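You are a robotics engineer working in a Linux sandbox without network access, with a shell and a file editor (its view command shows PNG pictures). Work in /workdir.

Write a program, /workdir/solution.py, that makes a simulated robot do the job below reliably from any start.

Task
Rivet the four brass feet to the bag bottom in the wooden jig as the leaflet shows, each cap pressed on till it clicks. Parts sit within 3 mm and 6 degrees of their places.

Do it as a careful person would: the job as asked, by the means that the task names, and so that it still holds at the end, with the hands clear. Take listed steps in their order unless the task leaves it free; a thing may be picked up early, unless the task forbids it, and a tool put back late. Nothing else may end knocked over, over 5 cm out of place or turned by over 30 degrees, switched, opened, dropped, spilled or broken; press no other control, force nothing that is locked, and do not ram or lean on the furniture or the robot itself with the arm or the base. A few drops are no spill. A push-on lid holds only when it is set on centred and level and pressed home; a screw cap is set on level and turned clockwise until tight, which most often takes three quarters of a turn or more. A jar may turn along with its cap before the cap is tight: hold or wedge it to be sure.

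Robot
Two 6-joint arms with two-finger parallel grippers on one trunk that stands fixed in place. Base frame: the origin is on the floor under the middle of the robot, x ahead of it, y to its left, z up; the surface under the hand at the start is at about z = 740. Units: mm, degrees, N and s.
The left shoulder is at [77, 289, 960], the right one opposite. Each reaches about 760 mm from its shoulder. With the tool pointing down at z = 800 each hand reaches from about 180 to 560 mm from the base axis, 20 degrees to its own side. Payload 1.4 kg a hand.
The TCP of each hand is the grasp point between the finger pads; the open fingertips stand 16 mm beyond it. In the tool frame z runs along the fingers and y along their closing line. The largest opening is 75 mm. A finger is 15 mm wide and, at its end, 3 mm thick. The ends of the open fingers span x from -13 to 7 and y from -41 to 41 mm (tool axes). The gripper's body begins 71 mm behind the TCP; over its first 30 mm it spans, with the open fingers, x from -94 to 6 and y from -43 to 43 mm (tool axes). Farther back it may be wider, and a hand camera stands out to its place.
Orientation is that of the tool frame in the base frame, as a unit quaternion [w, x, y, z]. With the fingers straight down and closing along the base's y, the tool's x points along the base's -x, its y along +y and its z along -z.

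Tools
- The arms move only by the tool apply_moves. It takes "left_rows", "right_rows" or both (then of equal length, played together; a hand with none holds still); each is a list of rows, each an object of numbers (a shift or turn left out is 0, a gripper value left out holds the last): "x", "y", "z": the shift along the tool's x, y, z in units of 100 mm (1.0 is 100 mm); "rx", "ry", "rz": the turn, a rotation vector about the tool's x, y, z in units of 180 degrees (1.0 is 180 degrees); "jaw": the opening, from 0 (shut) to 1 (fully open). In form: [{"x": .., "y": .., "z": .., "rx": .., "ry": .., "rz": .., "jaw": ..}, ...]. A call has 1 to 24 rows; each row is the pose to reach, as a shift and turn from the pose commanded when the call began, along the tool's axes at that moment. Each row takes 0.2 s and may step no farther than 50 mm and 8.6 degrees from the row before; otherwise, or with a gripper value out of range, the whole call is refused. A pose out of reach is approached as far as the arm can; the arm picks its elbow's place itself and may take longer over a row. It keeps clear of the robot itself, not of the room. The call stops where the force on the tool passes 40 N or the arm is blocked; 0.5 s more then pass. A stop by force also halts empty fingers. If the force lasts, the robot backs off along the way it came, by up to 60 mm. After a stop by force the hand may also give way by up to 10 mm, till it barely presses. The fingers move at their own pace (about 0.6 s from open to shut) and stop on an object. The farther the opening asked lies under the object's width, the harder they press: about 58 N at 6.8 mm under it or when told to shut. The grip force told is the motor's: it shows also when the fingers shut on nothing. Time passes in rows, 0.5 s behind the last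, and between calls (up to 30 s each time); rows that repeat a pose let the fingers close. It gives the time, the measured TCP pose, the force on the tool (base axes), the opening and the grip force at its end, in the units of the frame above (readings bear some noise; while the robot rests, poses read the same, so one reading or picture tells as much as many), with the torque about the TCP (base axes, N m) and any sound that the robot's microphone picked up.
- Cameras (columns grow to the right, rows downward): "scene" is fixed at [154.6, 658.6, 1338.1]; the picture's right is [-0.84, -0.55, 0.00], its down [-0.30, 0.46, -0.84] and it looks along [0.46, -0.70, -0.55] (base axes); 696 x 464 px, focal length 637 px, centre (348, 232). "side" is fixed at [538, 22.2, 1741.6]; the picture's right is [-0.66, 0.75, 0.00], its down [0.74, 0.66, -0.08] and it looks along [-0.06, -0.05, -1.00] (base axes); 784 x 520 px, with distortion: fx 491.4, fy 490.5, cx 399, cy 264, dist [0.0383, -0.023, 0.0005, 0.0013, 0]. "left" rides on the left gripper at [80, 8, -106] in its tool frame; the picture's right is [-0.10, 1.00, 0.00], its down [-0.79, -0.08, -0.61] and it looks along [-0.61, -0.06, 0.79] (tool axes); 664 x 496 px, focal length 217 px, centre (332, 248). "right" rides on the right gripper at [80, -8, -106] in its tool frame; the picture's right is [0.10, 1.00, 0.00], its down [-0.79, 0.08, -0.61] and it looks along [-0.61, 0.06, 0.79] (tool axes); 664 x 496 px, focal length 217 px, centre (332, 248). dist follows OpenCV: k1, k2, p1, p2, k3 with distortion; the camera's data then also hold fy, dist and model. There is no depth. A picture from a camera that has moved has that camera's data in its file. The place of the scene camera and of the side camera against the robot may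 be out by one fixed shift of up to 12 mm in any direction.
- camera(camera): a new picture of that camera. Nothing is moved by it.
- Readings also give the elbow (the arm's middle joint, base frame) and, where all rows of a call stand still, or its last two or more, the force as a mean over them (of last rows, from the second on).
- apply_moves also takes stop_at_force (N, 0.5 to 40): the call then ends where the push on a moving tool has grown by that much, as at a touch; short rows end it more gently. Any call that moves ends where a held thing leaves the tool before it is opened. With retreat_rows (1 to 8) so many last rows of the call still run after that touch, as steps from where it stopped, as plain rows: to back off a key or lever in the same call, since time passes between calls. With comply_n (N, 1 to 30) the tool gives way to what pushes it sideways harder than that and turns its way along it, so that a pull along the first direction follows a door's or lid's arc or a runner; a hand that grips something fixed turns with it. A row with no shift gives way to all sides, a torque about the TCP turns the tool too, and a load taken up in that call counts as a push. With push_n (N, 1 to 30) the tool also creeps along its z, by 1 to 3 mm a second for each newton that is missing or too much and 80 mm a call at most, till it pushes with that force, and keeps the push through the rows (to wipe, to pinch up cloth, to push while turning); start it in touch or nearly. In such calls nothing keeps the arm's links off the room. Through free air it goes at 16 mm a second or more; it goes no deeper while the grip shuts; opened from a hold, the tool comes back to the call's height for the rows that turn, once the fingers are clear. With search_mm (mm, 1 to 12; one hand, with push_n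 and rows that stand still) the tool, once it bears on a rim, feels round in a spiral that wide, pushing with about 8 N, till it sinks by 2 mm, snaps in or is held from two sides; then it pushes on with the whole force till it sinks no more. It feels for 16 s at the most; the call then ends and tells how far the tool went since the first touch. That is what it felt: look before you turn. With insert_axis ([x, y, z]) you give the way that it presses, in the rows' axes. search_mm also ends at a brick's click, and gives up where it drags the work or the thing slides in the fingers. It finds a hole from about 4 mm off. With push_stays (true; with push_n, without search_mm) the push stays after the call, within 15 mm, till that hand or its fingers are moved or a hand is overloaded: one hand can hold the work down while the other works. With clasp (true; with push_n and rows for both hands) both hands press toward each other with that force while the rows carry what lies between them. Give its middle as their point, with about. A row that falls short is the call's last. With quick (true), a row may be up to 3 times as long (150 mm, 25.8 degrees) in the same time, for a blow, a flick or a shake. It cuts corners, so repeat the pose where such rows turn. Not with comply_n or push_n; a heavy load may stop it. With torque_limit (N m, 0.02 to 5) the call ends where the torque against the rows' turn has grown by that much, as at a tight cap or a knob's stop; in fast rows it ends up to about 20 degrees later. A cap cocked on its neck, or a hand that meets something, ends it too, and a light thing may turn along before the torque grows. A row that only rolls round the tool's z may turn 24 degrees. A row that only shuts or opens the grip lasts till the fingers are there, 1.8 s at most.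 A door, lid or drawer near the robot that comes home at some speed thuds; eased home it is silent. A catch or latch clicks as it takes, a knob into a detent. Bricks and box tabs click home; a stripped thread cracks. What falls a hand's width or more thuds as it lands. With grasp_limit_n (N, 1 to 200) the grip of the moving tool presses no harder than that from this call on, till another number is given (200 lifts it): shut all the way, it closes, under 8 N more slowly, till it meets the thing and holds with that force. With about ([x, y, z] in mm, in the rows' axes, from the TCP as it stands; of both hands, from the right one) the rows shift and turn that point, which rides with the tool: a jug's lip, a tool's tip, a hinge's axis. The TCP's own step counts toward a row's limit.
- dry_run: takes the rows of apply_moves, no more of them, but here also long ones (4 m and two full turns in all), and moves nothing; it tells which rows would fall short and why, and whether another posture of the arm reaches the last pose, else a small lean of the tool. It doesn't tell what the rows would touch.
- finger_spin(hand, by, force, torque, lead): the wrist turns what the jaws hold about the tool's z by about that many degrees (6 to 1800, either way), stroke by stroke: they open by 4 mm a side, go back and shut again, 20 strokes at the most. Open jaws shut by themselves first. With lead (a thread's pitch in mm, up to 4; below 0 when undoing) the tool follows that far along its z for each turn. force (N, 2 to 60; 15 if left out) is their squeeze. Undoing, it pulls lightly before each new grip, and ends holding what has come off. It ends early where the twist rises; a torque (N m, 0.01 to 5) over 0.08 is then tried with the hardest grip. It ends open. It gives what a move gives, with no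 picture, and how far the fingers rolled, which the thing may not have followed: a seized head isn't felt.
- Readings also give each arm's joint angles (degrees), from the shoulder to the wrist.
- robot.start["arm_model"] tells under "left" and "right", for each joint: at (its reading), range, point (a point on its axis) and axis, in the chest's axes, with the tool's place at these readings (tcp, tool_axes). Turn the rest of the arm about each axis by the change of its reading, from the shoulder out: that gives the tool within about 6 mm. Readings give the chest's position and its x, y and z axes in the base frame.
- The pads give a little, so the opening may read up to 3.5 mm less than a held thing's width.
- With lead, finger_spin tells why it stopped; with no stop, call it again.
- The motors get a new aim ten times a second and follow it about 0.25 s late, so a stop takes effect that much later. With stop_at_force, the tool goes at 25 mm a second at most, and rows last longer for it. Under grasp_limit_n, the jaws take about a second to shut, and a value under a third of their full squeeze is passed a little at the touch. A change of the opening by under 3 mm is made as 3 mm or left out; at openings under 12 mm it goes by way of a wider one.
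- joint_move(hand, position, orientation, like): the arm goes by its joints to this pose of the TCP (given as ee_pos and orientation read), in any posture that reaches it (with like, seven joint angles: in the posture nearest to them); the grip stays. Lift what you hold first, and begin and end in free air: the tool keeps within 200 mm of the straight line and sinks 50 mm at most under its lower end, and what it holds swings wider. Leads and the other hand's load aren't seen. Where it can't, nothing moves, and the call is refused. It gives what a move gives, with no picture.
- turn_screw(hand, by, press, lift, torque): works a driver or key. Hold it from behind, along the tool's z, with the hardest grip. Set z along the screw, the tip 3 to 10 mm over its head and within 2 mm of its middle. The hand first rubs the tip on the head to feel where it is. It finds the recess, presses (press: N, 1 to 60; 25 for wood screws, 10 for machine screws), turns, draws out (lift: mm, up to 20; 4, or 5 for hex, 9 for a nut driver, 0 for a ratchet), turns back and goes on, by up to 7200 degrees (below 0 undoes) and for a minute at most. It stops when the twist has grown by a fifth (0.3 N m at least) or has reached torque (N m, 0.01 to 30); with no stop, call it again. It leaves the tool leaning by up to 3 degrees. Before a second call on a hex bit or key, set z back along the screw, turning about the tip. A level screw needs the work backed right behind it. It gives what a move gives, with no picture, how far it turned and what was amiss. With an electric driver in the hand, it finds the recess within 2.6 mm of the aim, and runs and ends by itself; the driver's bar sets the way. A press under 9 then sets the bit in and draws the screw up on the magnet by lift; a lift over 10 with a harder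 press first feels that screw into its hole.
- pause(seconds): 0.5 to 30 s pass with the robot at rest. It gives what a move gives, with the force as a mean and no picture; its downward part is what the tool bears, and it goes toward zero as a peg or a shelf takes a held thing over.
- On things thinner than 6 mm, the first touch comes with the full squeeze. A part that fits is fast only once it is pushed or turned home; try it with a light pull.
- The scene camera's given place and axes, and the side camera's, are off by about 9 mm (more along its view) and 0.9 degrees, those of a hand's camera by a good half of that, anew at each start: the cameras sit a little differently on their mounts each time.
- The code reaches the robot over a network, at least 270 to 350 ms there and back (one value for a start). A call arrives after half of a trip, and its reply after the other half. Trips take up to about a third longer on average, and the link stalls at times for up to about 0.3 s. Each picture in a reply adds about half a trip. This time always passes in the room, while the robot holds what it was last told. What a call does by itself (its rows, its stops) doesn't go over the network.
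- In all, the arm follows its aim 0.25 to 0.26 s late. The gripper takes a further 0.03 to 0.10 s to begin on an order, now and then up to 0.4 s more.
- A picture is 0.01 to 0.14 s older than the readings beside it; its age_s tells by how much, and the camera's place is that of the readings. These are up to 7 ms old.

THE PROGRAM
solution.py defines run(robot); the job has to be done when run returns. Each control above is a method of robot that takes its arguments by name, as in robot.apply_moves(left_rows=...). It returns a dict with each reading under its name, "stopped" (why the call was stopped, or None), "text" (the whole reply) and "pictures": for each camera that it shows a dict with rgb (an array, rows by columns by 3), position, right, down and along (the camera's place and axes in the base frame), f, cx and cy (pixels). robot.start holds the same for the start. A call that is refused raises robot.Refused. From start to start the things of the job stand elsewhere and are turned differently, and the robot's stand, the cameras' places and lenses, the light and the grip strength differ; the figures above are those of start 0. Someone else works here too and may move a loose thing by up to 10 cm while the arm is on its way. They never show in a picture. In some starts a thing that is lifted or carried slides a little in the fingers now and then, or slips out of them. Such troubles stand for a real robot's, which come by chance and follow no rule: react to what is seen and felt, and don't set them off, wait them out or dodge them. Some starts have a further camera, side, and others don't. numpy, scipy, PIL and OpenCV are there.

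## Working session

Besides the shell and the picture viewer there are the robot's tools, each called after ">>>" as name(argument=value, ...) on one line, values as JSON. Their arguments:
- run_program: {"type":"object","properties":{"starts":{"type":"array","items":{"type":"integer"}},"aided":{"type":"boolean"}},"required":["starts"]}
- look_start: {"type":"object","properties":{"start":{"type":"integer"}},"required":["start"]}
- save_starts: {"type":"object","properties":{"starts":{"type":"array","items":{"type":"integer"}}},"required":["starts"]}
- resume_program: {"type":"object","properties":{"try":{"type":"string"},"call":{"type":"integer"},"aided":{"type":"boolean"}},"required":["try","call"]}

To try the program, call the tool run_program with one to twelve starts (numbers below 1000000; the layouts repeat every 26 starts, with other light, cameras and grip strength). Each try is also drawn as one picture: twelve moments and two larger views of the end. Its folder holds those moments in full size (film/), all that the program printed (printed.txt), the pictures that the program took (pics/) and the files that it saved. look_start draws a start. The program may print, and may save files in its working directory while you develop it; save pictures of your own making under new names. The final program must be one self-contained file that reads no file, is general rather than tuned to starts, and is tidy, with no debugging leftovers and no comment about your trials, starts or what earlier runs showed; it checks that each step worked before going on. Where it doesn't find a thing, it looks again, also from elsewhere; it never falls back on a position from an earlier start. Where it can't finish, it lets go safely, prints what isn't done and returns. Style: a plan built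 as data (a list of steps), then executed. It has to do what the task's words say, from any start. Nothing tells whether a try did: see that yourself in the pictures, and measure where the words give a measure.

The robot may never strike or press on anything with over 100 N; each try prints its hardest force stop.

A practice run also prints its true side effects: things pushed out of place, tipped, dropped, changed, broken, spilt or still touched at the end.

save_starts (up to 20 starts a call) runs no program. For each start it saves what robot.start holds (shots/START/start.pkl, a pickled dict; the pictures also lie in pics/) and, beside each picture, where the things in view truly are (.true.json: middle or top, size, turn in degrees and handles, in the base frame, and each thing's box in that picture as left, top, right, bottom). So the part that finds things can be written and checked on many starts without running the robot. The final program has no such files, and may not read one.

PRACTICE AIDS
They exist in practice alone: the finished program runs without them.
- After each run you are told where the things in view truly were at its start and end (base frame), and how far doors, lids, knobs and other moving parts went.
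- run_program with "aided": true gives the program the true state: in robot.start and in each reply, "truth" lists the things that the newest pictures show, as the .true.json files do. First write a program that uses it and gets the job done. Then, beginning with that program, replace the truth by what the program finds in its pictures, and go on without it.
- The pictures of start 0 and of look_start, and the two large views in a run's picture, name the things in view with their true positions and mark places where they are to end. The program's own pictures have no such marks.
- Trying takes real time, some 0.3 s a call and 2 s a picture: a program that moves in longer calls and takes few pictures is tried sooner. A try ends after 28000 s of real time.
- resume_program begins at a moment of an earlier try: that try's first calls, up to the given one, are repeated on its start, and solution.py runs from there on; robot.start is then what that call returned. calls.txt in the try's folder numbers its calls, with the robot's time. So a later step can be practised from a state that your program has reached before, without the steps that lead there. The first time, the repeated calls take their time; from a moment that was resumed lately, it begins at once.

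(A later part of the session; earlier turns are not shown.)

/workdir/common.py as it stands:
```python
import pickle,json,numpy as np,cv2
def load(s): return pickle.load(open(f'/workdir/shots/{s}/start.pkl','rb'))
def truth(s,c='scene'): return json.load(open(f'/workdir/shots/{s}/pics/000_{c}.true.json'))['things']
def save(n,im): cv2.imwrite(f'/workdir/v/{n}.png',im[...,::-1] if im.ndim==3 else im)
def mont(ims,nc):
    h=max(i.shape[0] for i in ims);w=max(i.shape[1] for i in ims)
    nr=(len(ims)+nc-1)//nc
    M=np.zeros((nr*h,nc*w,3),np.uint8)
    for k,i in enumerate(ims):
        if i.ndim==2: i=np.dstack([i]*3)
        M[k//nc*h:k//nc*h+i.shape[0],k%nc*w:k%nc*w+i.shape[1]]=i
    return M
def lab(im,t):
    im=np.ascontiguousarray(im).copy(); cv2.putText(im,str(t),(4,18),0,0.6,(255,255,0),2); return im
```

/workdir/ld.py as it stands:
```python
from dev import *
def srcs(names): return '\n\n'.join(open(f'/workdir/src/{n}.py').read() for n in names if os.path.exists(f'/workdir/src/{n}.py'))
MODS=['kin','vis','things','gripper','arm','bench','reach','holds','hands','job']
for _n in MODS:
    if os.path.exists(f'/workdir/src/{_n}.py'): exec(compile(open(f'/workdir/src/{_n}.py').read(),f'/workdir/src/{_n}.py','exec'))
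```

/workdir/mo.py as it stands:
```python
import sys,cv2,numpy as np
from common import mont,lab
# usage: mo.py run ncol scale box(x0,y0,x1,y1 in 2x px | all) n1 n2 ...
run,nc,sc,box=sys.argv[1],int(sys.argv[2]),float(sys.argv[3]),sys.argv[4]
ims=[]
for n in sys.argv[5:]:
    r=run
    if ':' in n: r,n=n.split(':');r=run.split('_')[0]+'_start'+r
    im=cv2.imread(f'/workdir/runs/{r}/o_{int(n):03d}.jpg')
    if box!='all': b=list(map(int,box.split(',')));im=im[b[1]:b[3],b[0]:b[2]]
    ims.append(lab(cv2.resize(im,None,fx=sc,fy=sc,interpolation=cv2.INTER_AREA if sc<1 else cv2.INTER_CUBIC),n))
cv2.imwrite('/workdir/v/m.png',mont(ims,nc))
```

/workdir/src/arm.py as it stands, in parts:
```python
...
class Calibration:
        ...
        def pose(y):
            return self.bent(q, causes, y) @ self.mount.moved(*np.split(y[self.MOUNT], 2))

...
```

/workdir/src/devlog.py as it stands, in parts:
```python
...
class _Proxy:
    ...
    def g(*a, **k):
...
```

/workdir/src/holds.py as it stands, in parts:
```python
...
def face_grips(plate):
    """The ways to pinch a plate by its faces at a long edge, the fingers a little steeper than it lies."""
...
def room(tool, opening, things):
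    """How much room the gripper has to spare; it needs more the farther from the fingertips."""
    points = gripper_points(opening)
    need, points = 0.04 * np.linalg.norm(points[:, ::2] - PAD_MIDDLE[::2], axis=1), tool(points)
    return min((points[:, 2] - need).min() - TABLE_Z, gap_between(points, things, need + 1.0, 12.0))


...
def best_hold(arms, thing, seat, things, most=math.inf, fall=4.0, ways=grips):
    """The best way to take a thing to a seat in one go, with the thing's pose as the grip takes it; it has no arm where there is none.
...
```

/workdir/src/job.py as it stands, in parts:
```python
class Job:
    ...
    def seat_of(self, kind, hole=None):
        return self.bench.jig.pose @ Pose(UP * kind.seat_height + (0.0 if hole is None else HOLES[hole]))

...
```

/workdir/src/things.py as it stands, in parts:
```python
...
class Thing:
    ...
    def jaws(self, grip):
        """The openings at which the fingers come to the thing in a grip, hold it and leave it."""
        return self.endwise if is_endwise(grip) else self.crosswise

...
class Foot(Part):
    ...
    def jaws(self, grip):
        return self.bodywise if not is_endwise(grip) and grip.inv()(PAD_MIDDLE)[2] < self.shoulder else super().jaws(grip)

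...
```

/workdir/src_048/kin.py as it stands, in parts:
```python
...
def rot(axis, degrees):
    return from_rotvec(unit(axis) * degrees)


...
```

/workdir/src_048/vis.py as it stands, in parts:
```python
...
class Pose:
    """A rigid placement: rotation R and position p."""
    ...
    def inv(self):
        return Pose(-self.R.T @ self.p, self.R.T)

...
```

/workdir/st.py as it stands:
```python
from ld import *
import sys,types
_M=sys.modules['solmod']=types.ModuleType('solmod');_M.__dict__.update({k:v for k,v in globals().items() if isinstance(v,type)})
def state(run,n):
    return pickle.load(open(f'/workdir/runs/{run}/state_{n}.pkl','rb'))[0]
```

View /workdir/runs/051_start192/film.png

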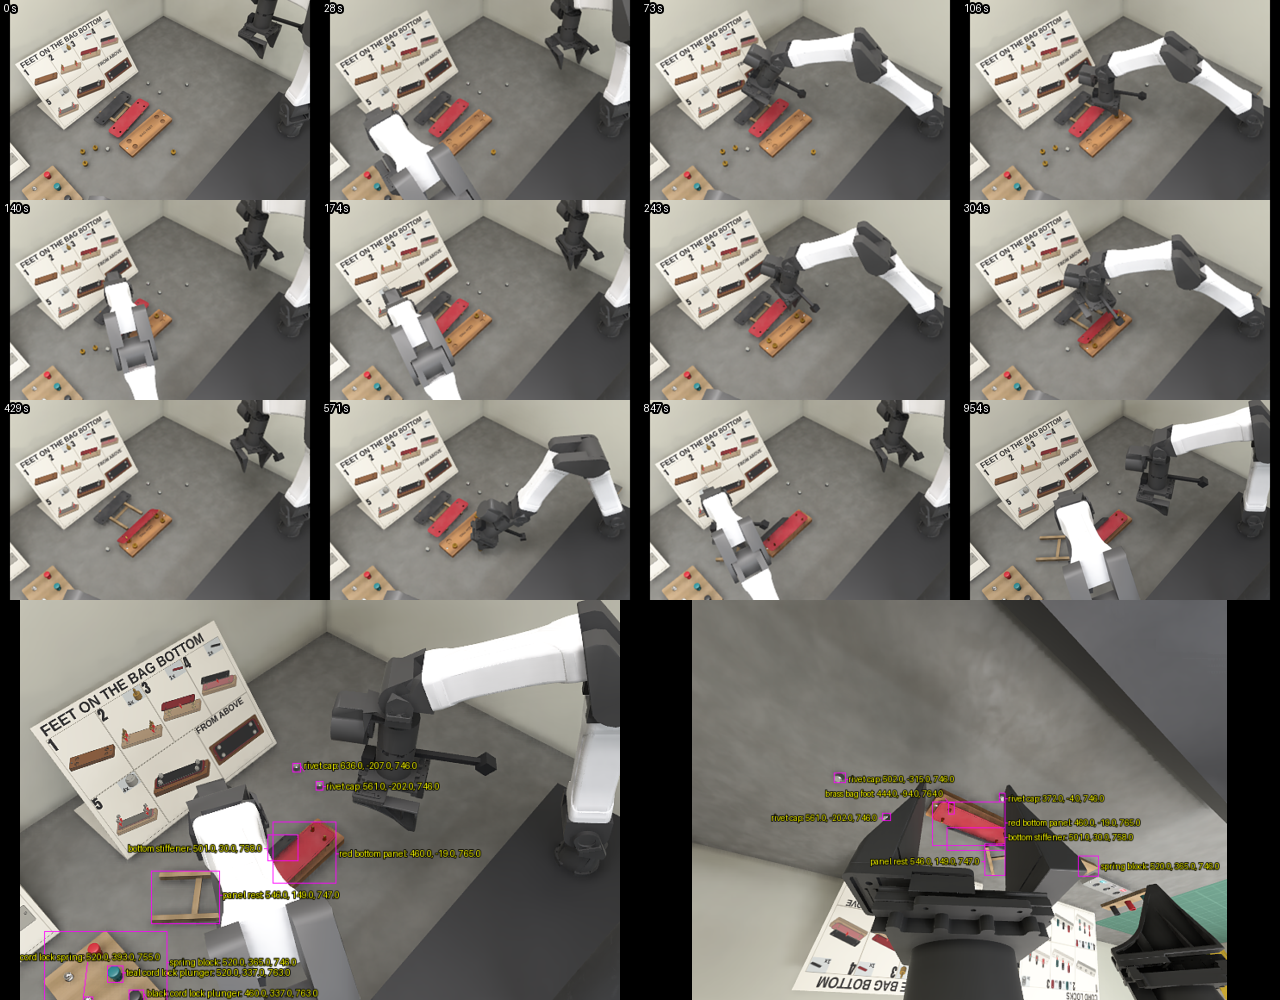

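```bash
cd /workdir; ls runs/051_start192 | grep state | tr '\n' ' '; cat > t92.py <<'E'
from st import *
import time,sys
np.set_printoptions(precision=2,suppress=True,linewidth=200)
job=state(sys.argv[1],int(sys.argv[2])); b=job.bench; p=getattr(b,sys.argv[3])
for a in job.arms: a.balks=[]
print('jig',b.jig.pose.p,b.jig.pose.yaw,'panel',b.panel.pose.p)
print('plate',p.pose.p,p.pose.yaw,p.tilt); print('rest',b.rest.pose.p,b.rest.pose.yaw)
h=p.pose(p.hull); print('low',h[:,2].min(),'high',h[:,2].max(),'x',h[:,0].min(),h[:,0].max())
seat=job.seat_of(p)
def tl(T): return 'lean%.0f roll%.0f yaw%.0f' % (math.degrees(math.asin(-T.R[2, 0])), math.degrees(math.asin(T.R[2, 1])), (T.yaw + 360) % 360 - 180)
for name,goal,kw in (('none',None,{}),('faces none',None,dict(ways=face_grips))):
    t=time.time(); h=best_hold(job.arms,p,goal,b.things,**kw); print(name,h.cost,h.arm and (h.arm.hand,tl(h.pose@h.grip.inv()),h.grip.inv().p),time.time()-t)
far_edge=Pose((0.0,p.width/2,0.0))
for tilt in (25.,35.,45.):
    shelf=b.rest.shelf@far_edge@Pose(R=rot([1,0,0],-tilt))@far_edge.inv()
    h=best_hold(job.arms,p,shelf,b.things,ways=face_grips); print(tilt,h.cost,h.arm and h.arm.hand)
others=[t for t in b.things if t is not p]
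rooms=sorted(((room(p.pose@g.inv(),p.jaws(g).approach,others),aw,g.inv().p.round(1).tolist(),tl(p.pose@g.inv())) for aw,g in face_grips(p)),reverse=True)
for r in rooms[:12]: print(r)
E
OMP_NUM_THREADS=1 python t92.py 051_start192 364 stiffener; python mo.py 051_start192 2 1 all $(ls runs/051_start192 | grep -o "o_3[34][0-9]" | sed 's/o_//' | awk '$1>336 && $1<346')
```

```text
state_0.pkl state_106.pkl state_128.pkl state_163.pkl state_187.pkl state_3.pkl state_306.pkl state_344.pkl state_36.pkl state_364.pkl state_367.pkl state_370.pkl state_373.pkl state_375.pkl state_377.pkl state_379.pkl state_58.pkl state_83.pkl jig [469.95 -32.73 756.  ] -88.34401090428359 panel [469.95 -32.73 764.3 ]
plate [508.69  17.92 756.62] -86.64312761555627 43.05763774781219
rest [550.36 138.33 754.  ] -43.93942423145094
low 739.4904086006502 high 776.6780617157307 x 485.7270409422936 534.3881982566238
none inf None 0.6192359924316406
faces none inf None 2.506056785583496
25.0 inf None
35.0 inf None
45.0 inf None
(np.float64(-0.762615505639622), 6.5, [0.0, -32.4, 11.5], 'lean0 roll-23 yaw93')
(np.float64(-0.794430270597025), 6.5, [0.0, -32.4, 11.5], 'lean-0 roll23 yaw-87')
(np.float64(-0.8580598005120583), 7.5, [30.0, -32.4, 11.5], 'lean0 roll-23 yaw93')
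(np.float64(-0.889874565469575), 7.5, [30.0, -32.4, 11.5], 'lean-0 roll23 yaw-87')
(np.float64(-1.5624121153130437), 6.66, [-2.8, -32.2, 11.4], 'lean-9 roll-23 yaw89')
(np.float64(-1.59374354250341), 6.66, [2.8, -32.2, 11.4], 'lean-9 roll23 yaw-83')
(np.float64(-1.65785641018548), 7.66, [27.2, -32.2, 11.4], 'lean-9 roll-23 yaw89')
(np.float64(-1.6658444167283832), 6.66, [-2.8, -32.2, 11.4], 'lean9 roll23 yaw-91')
(np.float64(-1.6891878373759601), 7.66, [32.8, -32.2, 11.4], 'lean-9 roll23 yaw-83')
(np.float64(-1.7046953864445058), 6.66, [2.8, -32.2, 11.4], 'lean9 roll-23 yaw97')
(np.float64(-1.7612887116008196), 7.66, [27.2, -32.2, 11.4], 'lean9 roll23 yaw-91')
(np.float64(-1.8001396813169421), 7.66, [32.8, -32.2, 11.4], 'lean9 roll-23 yaw97')
```

View /workdir/v/m.png

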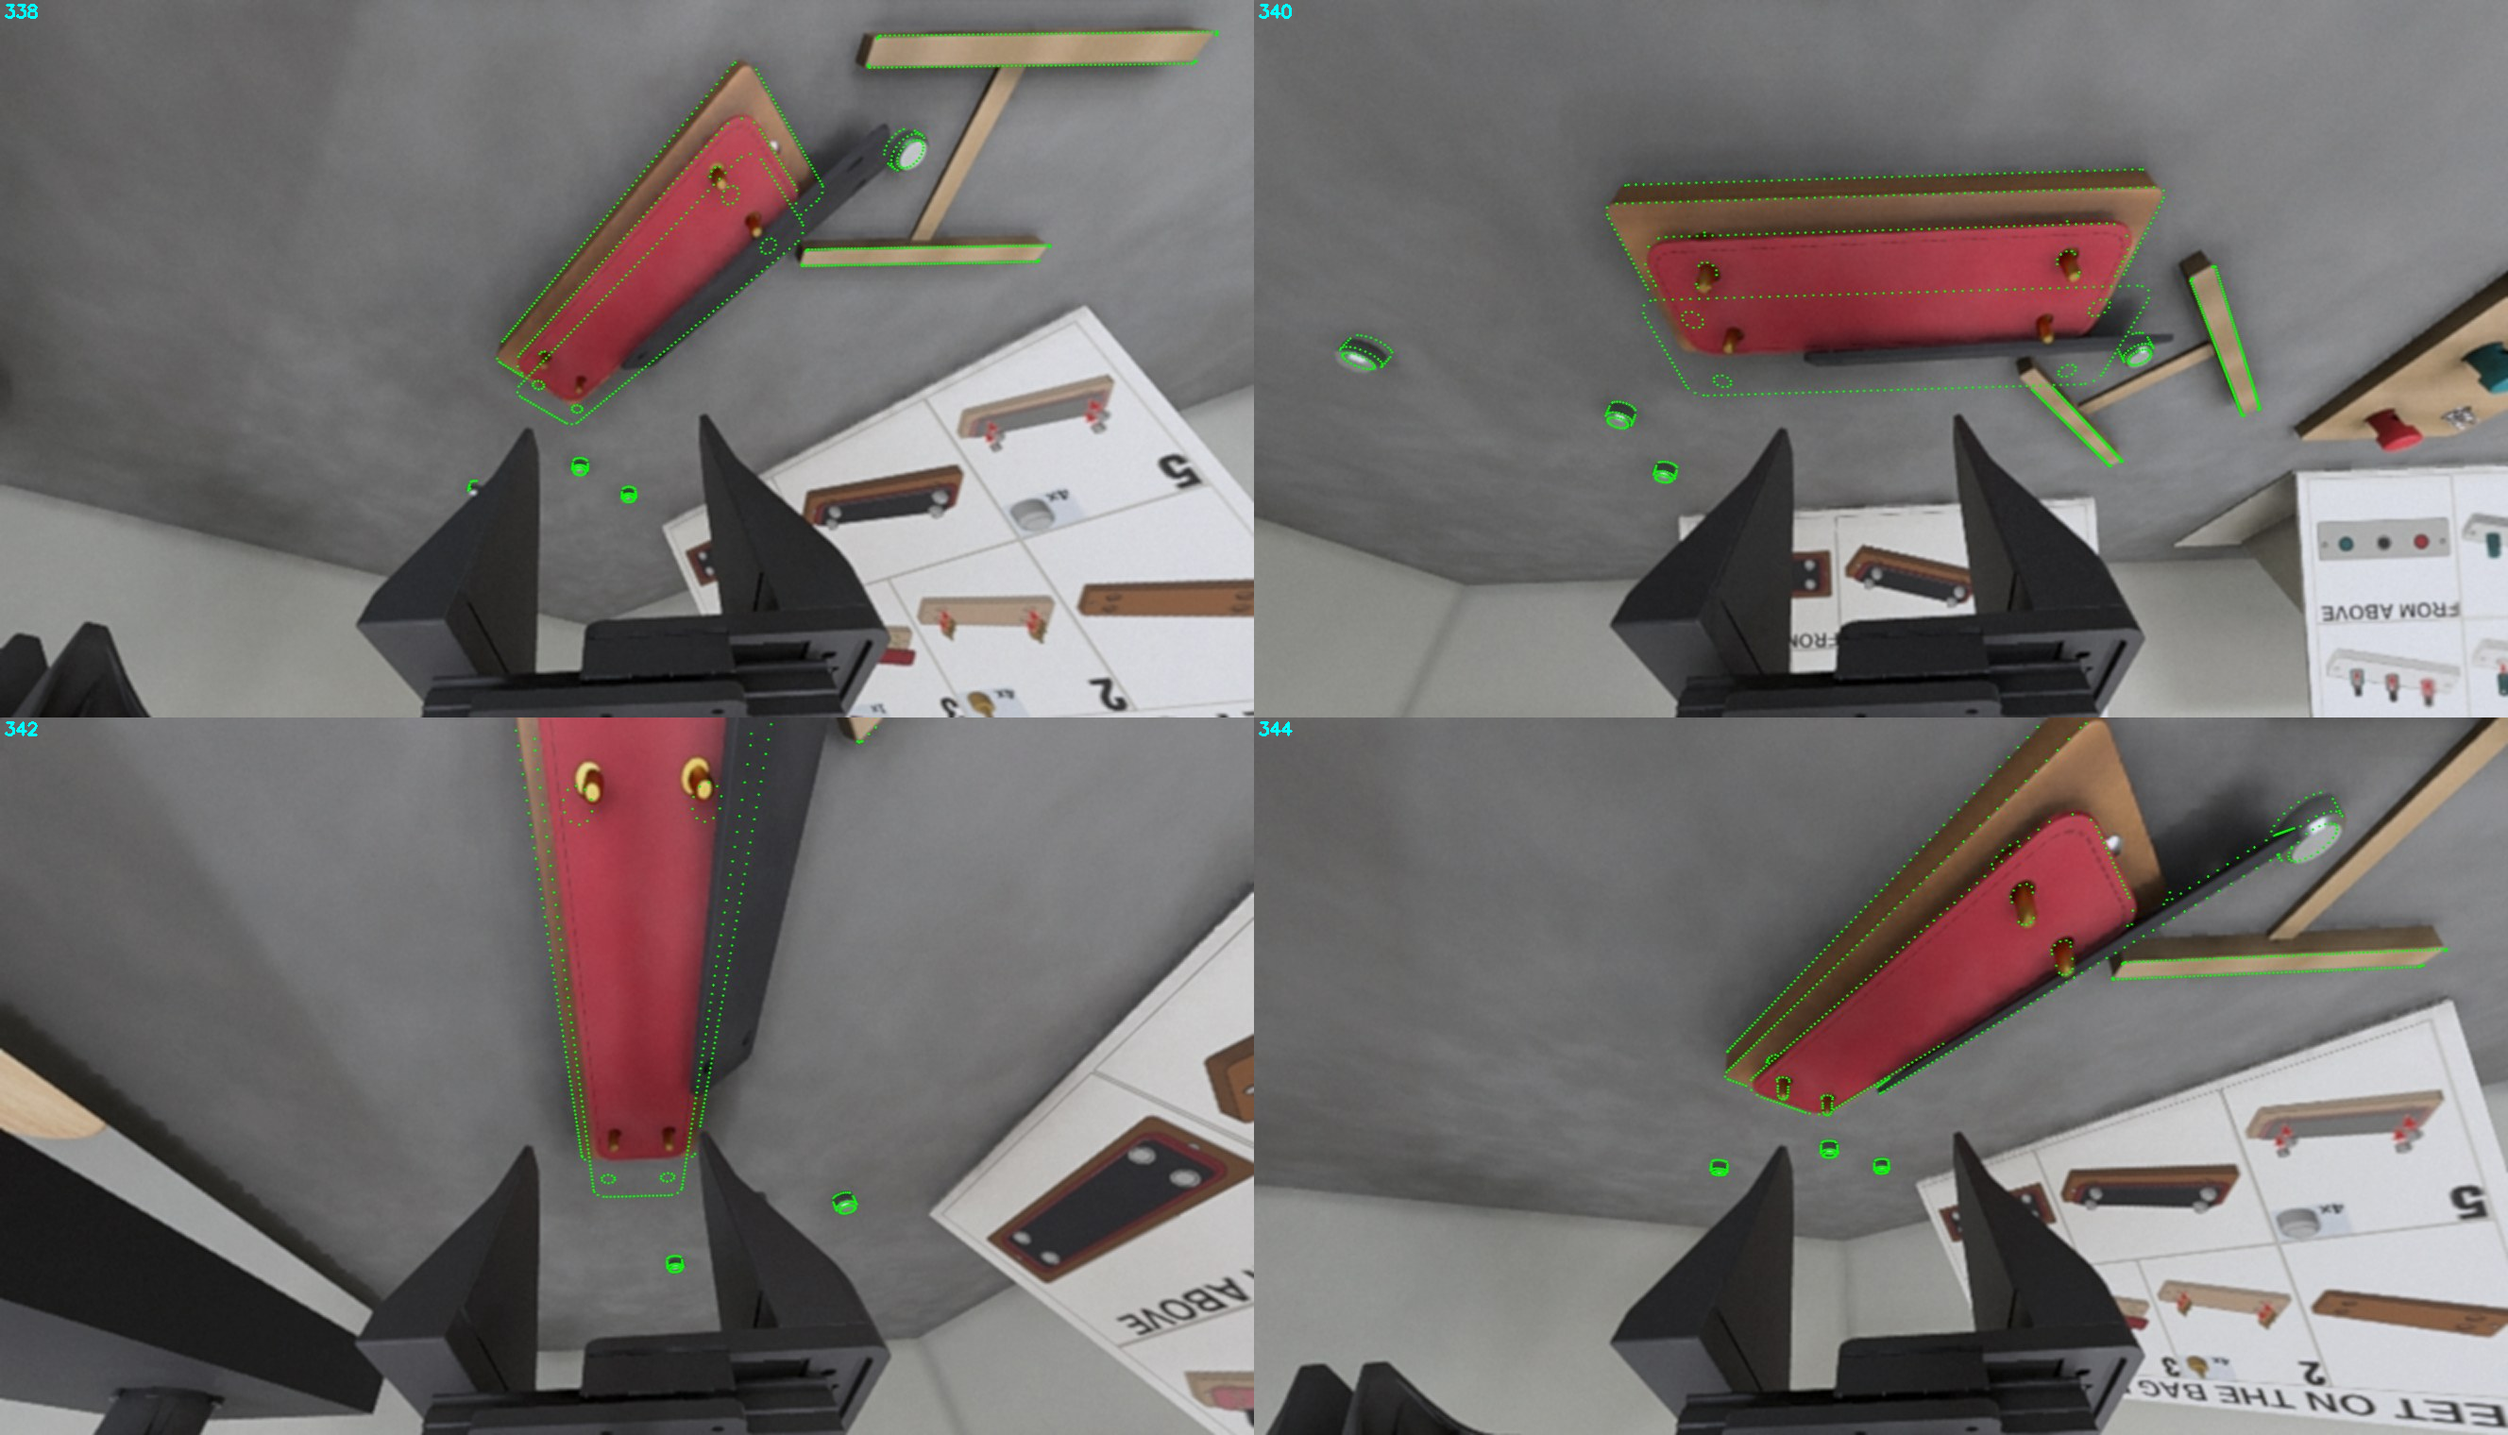

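```bash
cd /workdir; for s in 182 192; do echo "=== $s"; grep -v "cam \[\|look #\|standing\|position" runs/051_start$s/log.txt | sed -n '/INJECT red/,/== lay the stiff/p' | cut -c1-175 | head -52; done; echo; grep -v "cam \[\|look #\|standing\|position" runs/051_start202/log.txt | sed -n '/INJECT red/,/== lay the stiff/p' | cut -c1-175 | head -50
```

```text
=== 182
  INJECT red panel 4 of 7 [509.08  60.81 815.33]
  !! put Lost('the red panel INJECTED')
 RECOVER #179 Lost('the red panel INJECTED')
  FOUND red panel [542. 105. 762.] yaw -82 tilt 44 (jig [510.  55. 756.]) feet 4
 TRUTH [('tom panel', [546.0, 79.0, 763.0], -86.0, 44), ('stiffener', [674.0, 167.0, 756.0], -79.0, 0), (' bag foot', [525.0, 105.0, 765.0], -110.0, 6), (' bag foot', [494.0, 
 TAKE right red panel at [542. 105. 762.] cost 5.0 lean9 roll-38 yaw105 grip [33.3 -1.5 32.3] q [ 49.  63.  62.  17. 106. -50.]
    fit red panel [542.  105.  762.4] d[ 0.27  0.02  0.22 -0.03 -0.48 -0.05] share 0.87 n110
  glide #196 t403 F[ 0. -0. -1.] w16.6 g0 to [505.1 126.6 802.3] err [ 0.72 -2.93  1.83 -0.08  0.16 -0.24]
    fit red panel [542.1 105.  762.4] d[ 0.05 -0.01 -0.01 -0.1   0.06 -0.13] share 0.85 n111
  glide #198 t406 F[-1. -0.  0.] w16.9 g0 to [513.9 127.9 791.4] err [ 1.58  0.64 -0.79  0.14 -0.1  -0.19]
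  glide #199 t407 F[-0. -0. -1.] w16.6 g0 to [513.9 127.9 791.4] err [ 0.29  0.48 -1.57  0.03  0.01  0.12]
  glide #200 t408 F[-1. -1.  0.] w16.9 g0 to [516.4 128.2 788.2] err [-0.23  0.55  0.39 -0.29  0.11  0.21]
  CALL #201 t410 F[-3. -2.  4.] w10.1 g13 {'grasp_limit_n': 15.0} [] [517.5, 103.4, 789.7]
  !! take Lost('the red panel is not between the fingers')
 RECOVER #201 Lost('the red panel is not between the fingers')
  FOUND red panel [540. 107. 761.] yaw -86 tilt 45 (jig [510.  55. 756.]) feet 4
 TRUTH [('tom panel', [545.0, 80.0, 761.0], -89.0, 45), ('stiffener', [674.0, 167.0, 756.0], -79.0, 0), (' bag foot', [524.0, 106.0, 765.0], -113.0, 9), (' bag foot', [494.0, 
 TAKE left red panel at [540. 107. 761.] cost 5.5 lean16 roll37 yaw-98 grip [-20.7   1.5  46.7] q [ 26.  38. 115. -14.  87. -66.]
    fit red panel [539.8 106.4 761.5] d[-0.14 -0.38  0.11  0.24 -0.51  0.21] share 0.96 n160
  glide #218 t475 F[-1.  2. -0.] w18.0 g0 to [504.6 139.  800.8] err [-1.03  0.34 -0.16 -0.25  0.24 -0.01]
    fit red panel [540.1 106.7 761.5] d[ 0.23  0.29 -0.   -0.03 -0.    0.16] share 0.94 n160
  glide #220 t477 F[-0.  0. -0.] w18.0 g0 to [513.3 139.9 789.8] err [ 0.46 -0.47  2.6   0.14  0.09 -0.19]
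  glide #221 t479 F[-0. -0.  0.] w18.0 g0 to [513.3 139.9 789.8] err [-0.56 -0.54  0.01  0.16 -0.1  -0.16]
  CALL #222 t480 F[-4.  1.  5.] w7.9 g30 {'grasp_limit_n': 15.0} [] [517.2, 113.1, 785.7]
  !! take Lost('the red panel is not between the fingers')
 RECOVER #222 Lost('the red panel is not between the fingers')
  FOUND red panel [542. 105. 760.] yaw -87 tilt 41 (jig [510.  55. 756.]) feet 4
 TRUTH [('tom panel', [547.0, 78.0, 760.0], -90.0, 42), ('stiffener', [676.0, 168.0, 756.0], -78.0, 0), (' bag foot', [524.0, 105.0, 766.0], -111.0, 11), (' bag foot', [494.0,
 TAKE left red panel at [542. 105. 760.] cost 2.9 lean-8 roll-41 yaw87 grip [-3.3 -1.1 34.5] q [ 22.  41. 117. -19.  94. 110.]
    fit red panel [542.4 104.2 760. ] d[ 0.1  -0.68  0.39 -0.09 -0.19 -0.18] share 0.82 n160
  glide #239 t543 F[-1. -0.  0.] w16.2 g0 to [509.6 105.3 796. ] err [-1.73  0.6  -0.72  0.03  0.26 -0.1 ]
    fit red panel [542.8 104.2 760.4] d[ 0.41  0.05  0.37 -0.05  0.13  0.14] share 0.87 n130
  glide #241 t545 F[-1.  0.  0.] w16.2 g0 to [519.2 105.9 785.8] err [-1.37 -0.52 -0.28  0.16  0.07 -0.21]
  glide #242 t546 F[-1.  0.  1.] w16.2 g0 to [519.2 105.9 785.8] err [ 0.11 -0.35 -0.28 -0.17  0.1   0.19]
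  CALL #243 t548 F[0. 0. 2.] w2.2 g17 {'grasp_limit_n': 15.0} [] [529.8, 78.6, 788.6]
    fit red panel [545.2 104.6 762.9] d[-0.04  0.02 -0.    0.   -0.   -0.03] share 0.57 n54
 glide #245 t550 F[-0. -0. -0.] w2.5 g18 to [523.1 104.4 812.2] err [-0.04 -0.29 -1.46  0.28  0.55 -0.16]
   load at [545.2 104.6 783.7] tilt 49.1 grip [-5.42  1.52 34.6 ]
 PUT red panel at [588.3 180.9 770.5]
    fit red panel [586.5 180.1 788.4] d[-0.04  0.02 -0.09 -0.01 -0.6   0.21] share 0.98 n54
    load at [586.5 180.1 788.4] tilt 35.2 grip [-5.45  1.6  34.62]
  glide #249 t556 F[0. 0. 0.] w2.5 g17 to [561.5 174.5 799.2] err [-1.98  0.15 -2.91  0.27  0.59 -0.05]
    fit red panel [586.4 181.3 774.7] d[ 0.07  0.06  0.05  0.08  0.61 -0.  ] share 1.00 n54
    load at [586.4 181.3 774.7] tilt 36.1 grip [-5.49  1.51 34.65]
  glide #251 t558 F[-1. -0.  0.] w2.5 g18 to [561.2 174.4 789.4] err [ 1.81 -0.32  2.11 -0.05 -0.44 -0.25]
    fit red panel [590.7 180.6 770.8] d[ 0.01  0.03 -0.01  0.08  0.03  0.03] share 0.94 n54
    load at [590.7 180.6 770.8] tilt 34.6 grip [-5.52  1.51 34.66]
 FOUND red panel [584. 179. 755.] yaw -75 tilt 1 (jig [510.  55. 756.]) feet 4
 TAKE left red panel at [584. 179. 755.] cost 3.4 lean-20 roll1 yaw106 grip [ 0.2  0.  16.3] q [  5.  69.  51.  55.  71. 111.]
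    fit red panel [585.3 177.2 755.1] d[ 1.53 -1.43  0.   -0.   -0.   -0.4 ] share 0.75 n174
  glide #266 t620 F[-1.  0.  0.] w74.5 g0 to [584.1 182.7 784.3] err [ 0.78 -0.44  3.3  -0.11 -0.46  0.17]
    fit red panel [584.8 176.2 755.1] d[-0.53 -0.99  0.   -0.   -0.   -0.13] share 0.73 n147
=== 192
  INJECT red panel 10 of 14 [470.27 -42.09 814.88]
  !! put Lost('the red panel INJECTED')
 RECOVER #150 Lost('the red panel INJECTED')
  FOUND red panel [507. -27. 759.] yaw -82 tilt 26 (jig [470. -33. 756.]) feet 4
 TRUTH [('tom panel', [497.0, -16.0, 761.0], -84.0, 27), ('stiffener', [643.0, -10.0, 756.0], -82.0, 0), (' bag foot', [445.0, -94.0, 764.0], 76.0, 0), (' bag foot', [476.0, 5
 TAKE left red panel at [507. -27. 759.] cost 7.7 lean-18 roll26 yaw109 grip [73.8 -0.  51.1] q [ 14.  71.  49.  75.  62. 114.]
    fit red panel [506.3 -28.8 759.9] d[-0.29 -1.4   0.68  0.08 -0.12  0.48] share 0.66 n135
  glide #168 t357 F[ 1.  0. -1.] w74.9 g0 to [506.6  59.5 792.8] err [ 0.06  0.81 -0.69  0.12  0.11  0.06]
    fit red panel [506.4 -29.8 760.9] d[ 0.11 -1.    1.06  0.03 -0.2  -0.28] share 0.81 n131
  glide #170 t360 F[ 1. -1.  0.] w74.9 g0 to [501.   57.4 781.3] err [ 1.22  0.02  0.31 -0.07  0.09 -0.18]
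  CALL #171 t362 F[ 1. -1. -1.] w46.5 g0 {'grasp_limit_n': 15.0} [] [496.0, 67.0, 783.5]
  CALL #172 t364 F[-4.  1.  1.] w16.4 g0 {'grasp_limit_n': 15.0} [] [492.5, 64.7, 782.9]
  CALL #173 t366 F[-2.  0.  1.] w4.9 g17 {'grasp_limit_n': 15.0} [] [491.3, 64.9, 786.3]
  !! take Lost('the red panel is not between the fingers')
 RECOVER #173 Lost('the red panel is not between the fingers')
  FOUND red panel [510. -29. 756.] yaw -86 tilt 34 (jig [470. -33. 756.]) feet 3
 TRUTH [('tom panel', [501.0, -17.0, 758.0], -87.0, 34), ('stiffener', [646.0, -11.0, 756.0], -83.0, 0), (' bag foot', [445.0, -94.0, 764.0], 76.0, 0), (' bag foot', [482.0, 5
 TAKE right red panel at [510. -29. 756.] cost 1.8 lean7 roll-48 yaw101 grip [ 3.3 -1.1 34.5] q [ 46.  43. 116. -26. 111. -59.]
    fit red panel [509.5 -29.4 756.4] d[-0.1   0.02 -0.08 -0.37 -0.16  0.13] share 0.97 n127
  glide #192 t438 F[-0. -0. -1.] w17.8 g0 to [472.8 -34.8 788. ] err [ 0.89  1.01  0.47  0.25 -0.12 -0.04]
    fit red panel [509.8 -29.8 756.7] d[ 0.39 -0.4   0.3  -0.14  0.16 -0.01] share 0.93 n122
  glide #194 t440 F[-1. -1.  0.] w17.8 g0 to [483.6 -34.3 779. ] err [ 0.24  0.04  0.74  0.21  0.01 -0.19]
  glide #195 t442 F[ 0. -0.  0.] w17.8 g0 to [484.7 -34.2 778. ] err [ 0.79  0.93  1.21  0.23 -0.13 -0.2 ]
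  CALL #196 t443 F[-0.  1.  0.] w2.4 g13 {'grasp_limit_n': 15.0} [] [472.8, -15.3, 787.1]
    fit red panel [512. -29. 758.] d[ 1.74  0.72  0.    0.   -0.   -0.42] share 0.45 n88
 glide #198 t445 F[ 0.  0. -0.] w2.4 g12 to [486.4 -32.6 803.1] err [-1.83 -1.91 -3.08 -0.61  0.57  0.04]
   load at [507.9 -31.  776.7] tilt 41.4 grip [ 3.8   1.21 33.14]
 PUT red panel at [574.8 -31.7 770.5]
    fit red panel [573.8 -32.4 791. ] d[ 0.44 -0.08  0.32  0.05 -0.51 -0.14] share 0.92 n85
    load at [573.8 -32.4 791. ] tilt 34.6 grip [ 3.97  0.7  33.27]
  glide #202 t450 F[-1.  0.  0.] w2.4 g14 to [548.7 -37.6 797.7] err [-1.43 -0.58 -1.59 -0.46  0.31 -0.09]
    fit red panel [572.4 -31.4 775.8] d[-0.3   0.1  -0.2  -0.05  0.82 -0.01] share 0.92 n85
    load at [572.4 -31.4 775.8] tilt 36.1 grip [ 3.82  1.03 33.19]
  glide #204 t453 F[-1.  0.  1.] w2.4 g12 to [548.7 -37.8 788. ] err [ 0.59  0.81  3.12  0.22 -0.38  0.25]
    fit red panel [574.9 -30.3 771.5] d[-0.1   0.06 -0.05 -0.11 -0.3   0.06] share 0.89 n85
    load at [574.9 -30.3 771.5] tilt 34.2 grip [ 3.73  1.12 33.16]
 FOUND red panel [570. -31. 754.] yaw -81 tilt 0 (jig [470. -33. 756.]) feet 3
 stray (array([480.9,  42.9, 753.4]), array([0.39, 0.02, 0.92]), 23)
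 TAKE right foot at [481.  43. 753.] cost 0.7 lean19 roll10 yaw25 grip [15.5  0.  30.2] q [37. 61. 58. 38. 83. 15.]
    fit foot [481.   42.5 753.4] d[ 0.03 -0.41 -0.    0.    0.   -0.71] share 0.97 n58
  glide #228 t550 F[-1. -1.  1.] w24.8 g0 to [489.   37.2 800.3] err [-0.06 -1.04 -0.18 -0.09  0.06 -0.2 ]
    fit foot [479.9  43.7 753.4] d[-1.06  1.22  0.    0.    0.   -1.04] share 0.85 n60
  glide #230 t553 F[ 0.  0. -0.] w24.8 g0 to [486.8  40.5 786.5] err [ 0.68 -0.26  1.34  0.19 -0.16 -0.09]
  CALL #231 t554 F[-3. -1.  1.] w4.5 g52 {'grasp_limit_n': 30.0} [] [478.6, 59.4, 791.7]
    fit foot [480.8  42.9 753.8] d[ 0.58  0.12  0.19  0.02  0.02 -0.05] share 0.85 n47
 glide #233 t557 F[ 2.  2. -1.] w4.5 g32 to [488.2  39.9 809.4] err [-0.6  -0.66 -2.95 -0.38  0.57 -0.11]
   load at [479.8  42.  772.3] tilt 23.5 grip [16.34 -0.11 30.43]
 PUT foot at [380. -20. 740.]
    load at [379.7 -22.2 758.1] tilt 0.4 grip [16.34 -0.11 30.43]
  glide #237 t566 F[-0.  0.  1.] w4.5 g33 to [375.  -25.1 780.8] err [-0.37 -0.83 -0.64 -0.19  0.21 -0.16]
    load at [379.2 -21.2 746.4] tilt 0.2 grip [16.34 -0.11 30.43]
  glide #239 t569 F[ 0. -1.  2.] w4.5 g32 to [375.  -25.1 771.3] err [ 1.53  1.05  2.96  0.4  -0.23 -0.15]

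  INJECT red panel 5 of 11 [491.45 -98.14 818.  ]
  !! put Lost('the red panel INJECTED')
 RECOVER #170 Lost('the red panel INJECTED')
  FOUND red panel [527. -96. 754.] yaw -93 tilt 0 (jig [466. -98. 756.]) feet 4
 TRUTH [('tom panel', [520.0, -116.0, 757.0], -90.0, 2), ('stiffener', [644.0, -116.0, 756.0], -90.0, 0), (' bag foot', [444.0, -44.0, 764.0], 11.0, 0), (' bag foot', [476.0, 
 TAKE right cap at [ 541. -268.  740.] cost 0.6 lean10 roll0 yaw-0 grip [ 1.9  0.  19.3] q [ 2. 62. 61. 49. 91. -2.]
    fit cap [ 543.1 -266.7  740. ] d[ 1.75  0.93  0.   -0.    0.   -0.  ] share 0.89 n54
  glide #194 t406 F[ 3.  0. -1.] w30.3 g0 to [ 541.7 -266.7  773.3] err [-0.51 -1.01  0.78  0.   -0.02 -0.15]
    fit cap [ 542.9 -268.3  740. ] d[-0.19 -1.54 -0.    0.    0.   -0.  ] share 0.94 n54
  glide #196 t408 F[ 0.  0. -0.] w30.3 g0 to [ 541.5 -268.3  759.3] err [ 1.03  0.17  1.22 -0.12 -0.13 -0.04]
  CALL #197 t410 F[-4. -1.  1.] w14.6 g38 {'grasp_limit_n': 40.0} [] [543.0, -285.3, 759.2]
    fit cap [ 544.2 -267.5  741. ] d[ 1.13 -0.03  0.46  0.01  0.01 -0.01] share 0.87 n30
 glide #199 t412 F[ 1. -0. -0.] w14.6 g37 to [ 542.9 -267.4  783.4] err [ 0.5   0.12 -0.08  0.04  0.13  0.04]
   load at [ 544.7 -267.1  762.8] tilt 0.2 grip [ 2.3  -0.03 20.38]
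 PUT cap at [ 380.  -160.   739.8]
    load at [ 379.  -161.2  759.2] tilt 0.6 grip [ 2.3  -0.03 20.38]
  glide #203 t419 F[ 0.  1. -1.] w14.6 g37 to [ 378.7 -160.3  767.3] err [-0.4   0.03  0.49  0.1   0.45  0.04]
    load at [ 379.5 -159.6  747.3] tilt 0.5 grip [ 2.3  -0.03 20.38]
  glide #205 t422 F[0. 0. 3.] w14.6 g37 to [ 378.7 -160.3  757.8] err [-1.   -0.29  1.65  0.14  0.11 -0.04]
    load at [ 379.  -160.1  739.2] tilt 0.3 grip [ 2.3  -0.03 20.38]
 TAKE right cap at [ 534. -311.  740.] cost 0.6 lean10 roll0 yaw-0 grip [ 1.9  0.  19.3] q [-3. 60. 64. 47. 91. -7.]
    fit cap [ 534.8 -309.9  740. ] d[ 1.21  0.92 -0.    0.    0.   -0.  ] share 0.89 n54
  glide #211 t462 F[-0. -0.  0.] w29.6 g0 to [ 533.3 -309.9  773.3] err [-1.35 -0.06  0.46 -0.16 -0.16  0.05]
    fit cap [ 534.4 -310.8  740. ] d[-0.39 -0.85 -0.    0.    0.   -0.  ] share 0.94 n54
  glide #213 t464 F[-0. -1.  0.] w29.6 g0 to [ 532.9 -310.8  759.3] err [-0.8   0.35 -1.33 -0.16  0.06  0.05]
  CALL #214 t465 F[ 4.  0. -0.] w14.6 g38 {'grasp_limit_n': 40.0} [] [535.3, -329.3, 756.6]
    fit cap [ 534.6 -309.9  740.2] d[ 0.61 -0.07  0.25  0.01  0.01 -0.02] share 1.00 n28
 glide #216 t467 F[-1. -0.  0.] w14.6 g38 to [ 532.5 -309.9  780.2] err [-0.2   0.28 -0.76  0.13  0.3  -0.  ]
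   load at [ 534.1 -309.7  761.4] tilt 0.5 grip [ 1.02 -0.07 18.07]
 PUT cap at [380.  -40.  739.8]
    load at [381.2 -40.1 759.1] tilt 0.3 grip [ 1.02 -0.07 18.07]
  glide #220 t474 F[ 0. -0.  0.] w14.6 g38 to [378.2 -41.  764.8] err [ 1.7   0.32 -0.66 -0.16  0.08 -0.07]
    load at [381.7 -39.3 746.3] tilt 0.2 grip [ 1.02 -0.07 18.07]
  glide #222 t477 F[0. 0. 4.] w14.6 g38 to [378.2 -41.  755.3] err [ 1.78  0.56  2.07 -0.03 -0.02 -0.07]
    load at [381.8 -38.8 739.9] tilt 0.0 grip [ 1.02 -0.07 18.07]
 SLIDE to [-120. -240.    0.   -0.   -0.  -54.]
  TAKE right rest at [591. -99. 754.] cost 3.6 lean20 roll-0 yaw-3 grip [-2.6 45.  12.8] q [16. 66. 53. 44. 97. 13.]
     fit rest [578.6 -98.1 754. ] d[-11.97   0.61   0.     0.    -0.     0.03] share 1.00 n132
   glide #228 t516 F[ 1. -1.  0.] w27.5 g0 to [ 569.6 -142.7  779.2] err [ 1.08 -0.89  0.65  0.14 -0.2   0.31]
     fit rest [575.7 -97.1 754. ] d[-2.95  1.03  0.    0.   -0.    0.26] share 0.93 n130
   glide #230 t519 F[-0. -1. -0.] w27.5 g0 to [ 566.8 -141.7  765.2] err [ 0.85 -0.11  2.88  0.04 -0.19 -0.03]
   glide #231 t520 F[-0. -0.  1.] w27.5 g0 to [ 566.8 -141.7  765.2] err [ 0.34 -0.28  1.29  0.04 -0.19 -0.03]
   CALL #232 t522 F[4. 1. 0.] w8.8 g36 {'grasp_limit_n': 40.0} [] [561.8, -159.5, 763.9]
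     fit rest [575.1 -96.9 753.6] d[ 0.04  0.91  0.   -0.   -0.    0.21] share 1.00 n64
    fit rest [ 481.4 -332.1  754. ] d[-6.26  5.83 -0.   -0.    0.    0.15] share 0.90 n136
    fit red panel [ 446.4 -299.2  754. ] d[ -6.59 -14.2    0.    -0.    -0.     8.18] share 0.55 n154
    fit stiffener [ 525.8 -400.2  754. ] d[  5.85 -12.52  -0.    -0.     0.     0.13] share 0.94 n177
 TAKE right red panel at [ 453. -285.  754.] cost 1.2 lean-5 roll-0 yaw33 grip [ 0.9  0.  15. ] q [  4.  54.  77.  56.  94. -34.]
    fit red panel [ 453.4 -294.1  754. ] d[ 0.39 -9.08 -0.    0.   -0.    6.87] share 0.53 n200
    fit red panel [ 451.1 -291.7  754. ] d[-1.83 -6.67 -0.   -0.    0.    7.53] share 0.45 n181
```

```bash
cd /workdir && ls && ls runs | tail -30 && cat mk.sh && wc -l src/*.py
```

```text
__pycache__
cal1.pkl
cal1.py
cal2.pkl
cal2.py
cal3.py
cal4.pkl
cal4.py
cal5.py
caps.sh
common.py
dev.py
e1.py
e2.py
e3.py
e4.py
e5.py
ed.py
fing.pkl
fing.py
held.pkl
lay.py
ld.py
lg.sh
meas.py
mk.sh
mo.py
pics
reach.py
replay.py
res.sh
runs
rv.py
shots
sm.sh
solution.py
solution_048.py
solution_fallback_026.py
src
src_044
src_047
src_048
st.py
start0
sv.py
t1.py
t10.pkl
t10.py
t10b.pkl
t11.py
t12.py
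t13.py
t14.py
t15.py
t16.py
t17.py
t18.py
t19.py
t2.py
t20.py
t21.py
t22.py
t23.py
t24.py
t25.py
t26.py
t27.py
t28.py
t29.py
t3.pkl
t3.py
t30.py
t31.py
t32.py
t33.py
t34.py
t35.py
t36.py
t37.py
t38.py
t39.py
t4.py
t40.py
t41.py
t42.py
t43.py
t44.py
t45.py
t46.py
t47.py
t48.py
t49.py
t5.py
t50.py
t51.py
t52.py
t53.py
t54.py
t55.py
t56.py
t57.py
t58.py
t59.py
t6.py
t60.py
t61.py
t62.py
t63.py
t7.py
t70.py
t71.py
t72.py
t73.py
t74.py
t75.py
t76.py
t77.py
t78.py
t8.pkl
t8.py
t80.py
t81.py
t82.py
t83.py
t84.py
t85.py
t86.py
t9.py
t90.py
t91.py
t92.py
v
048_start139
048_start141
048_start144
048_start146
048_start150
049_start156
049_start157
049_start160
049_start163
049_start164
049_start165
049_start167
049_start169
049_start170
049_start175
049_start176
049_start177
050_start165
051_start182
051_start183
051_start185
051_start186
051_start188
051_start189
051_start190
051_start192
051_start195
051_start197
051_start202
051_start204
#!/bin/bash
# usage: mk.sh extra modules...
cd /workdir; (for m in kin vis things gripper arm bench reach holds hands ${JOB-job} "$@"; do cat src/$m.py; echo; echo; done) | sed -e :a -e '/^\n*$/{$d;N;ba' -e '}' > solution.py; python -m py_compile solution.py && wc -l solution.py
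   295 src/arm.py
   319 src/bench.py
   109 src/devlog.py
    81 src/gripper.py
   228 src/hands.py
   200 src/holds.py
    21 src/inject.py
   363 src/job.py
    94 src/kin.py
    34 src/probe1.py
    31 src/probe2.py
    12 src/probe3.py
    15 src/probe4.py
    13 src/probe5.py
    33 src/probe6.py
    25 src/probe7.py
     3 src/probe8.py
    21 src/probe9.py
    84 src/reach.py
     3 src/resume.py
   365 src/things.py
   227 src/vis.py
  2576 total
```

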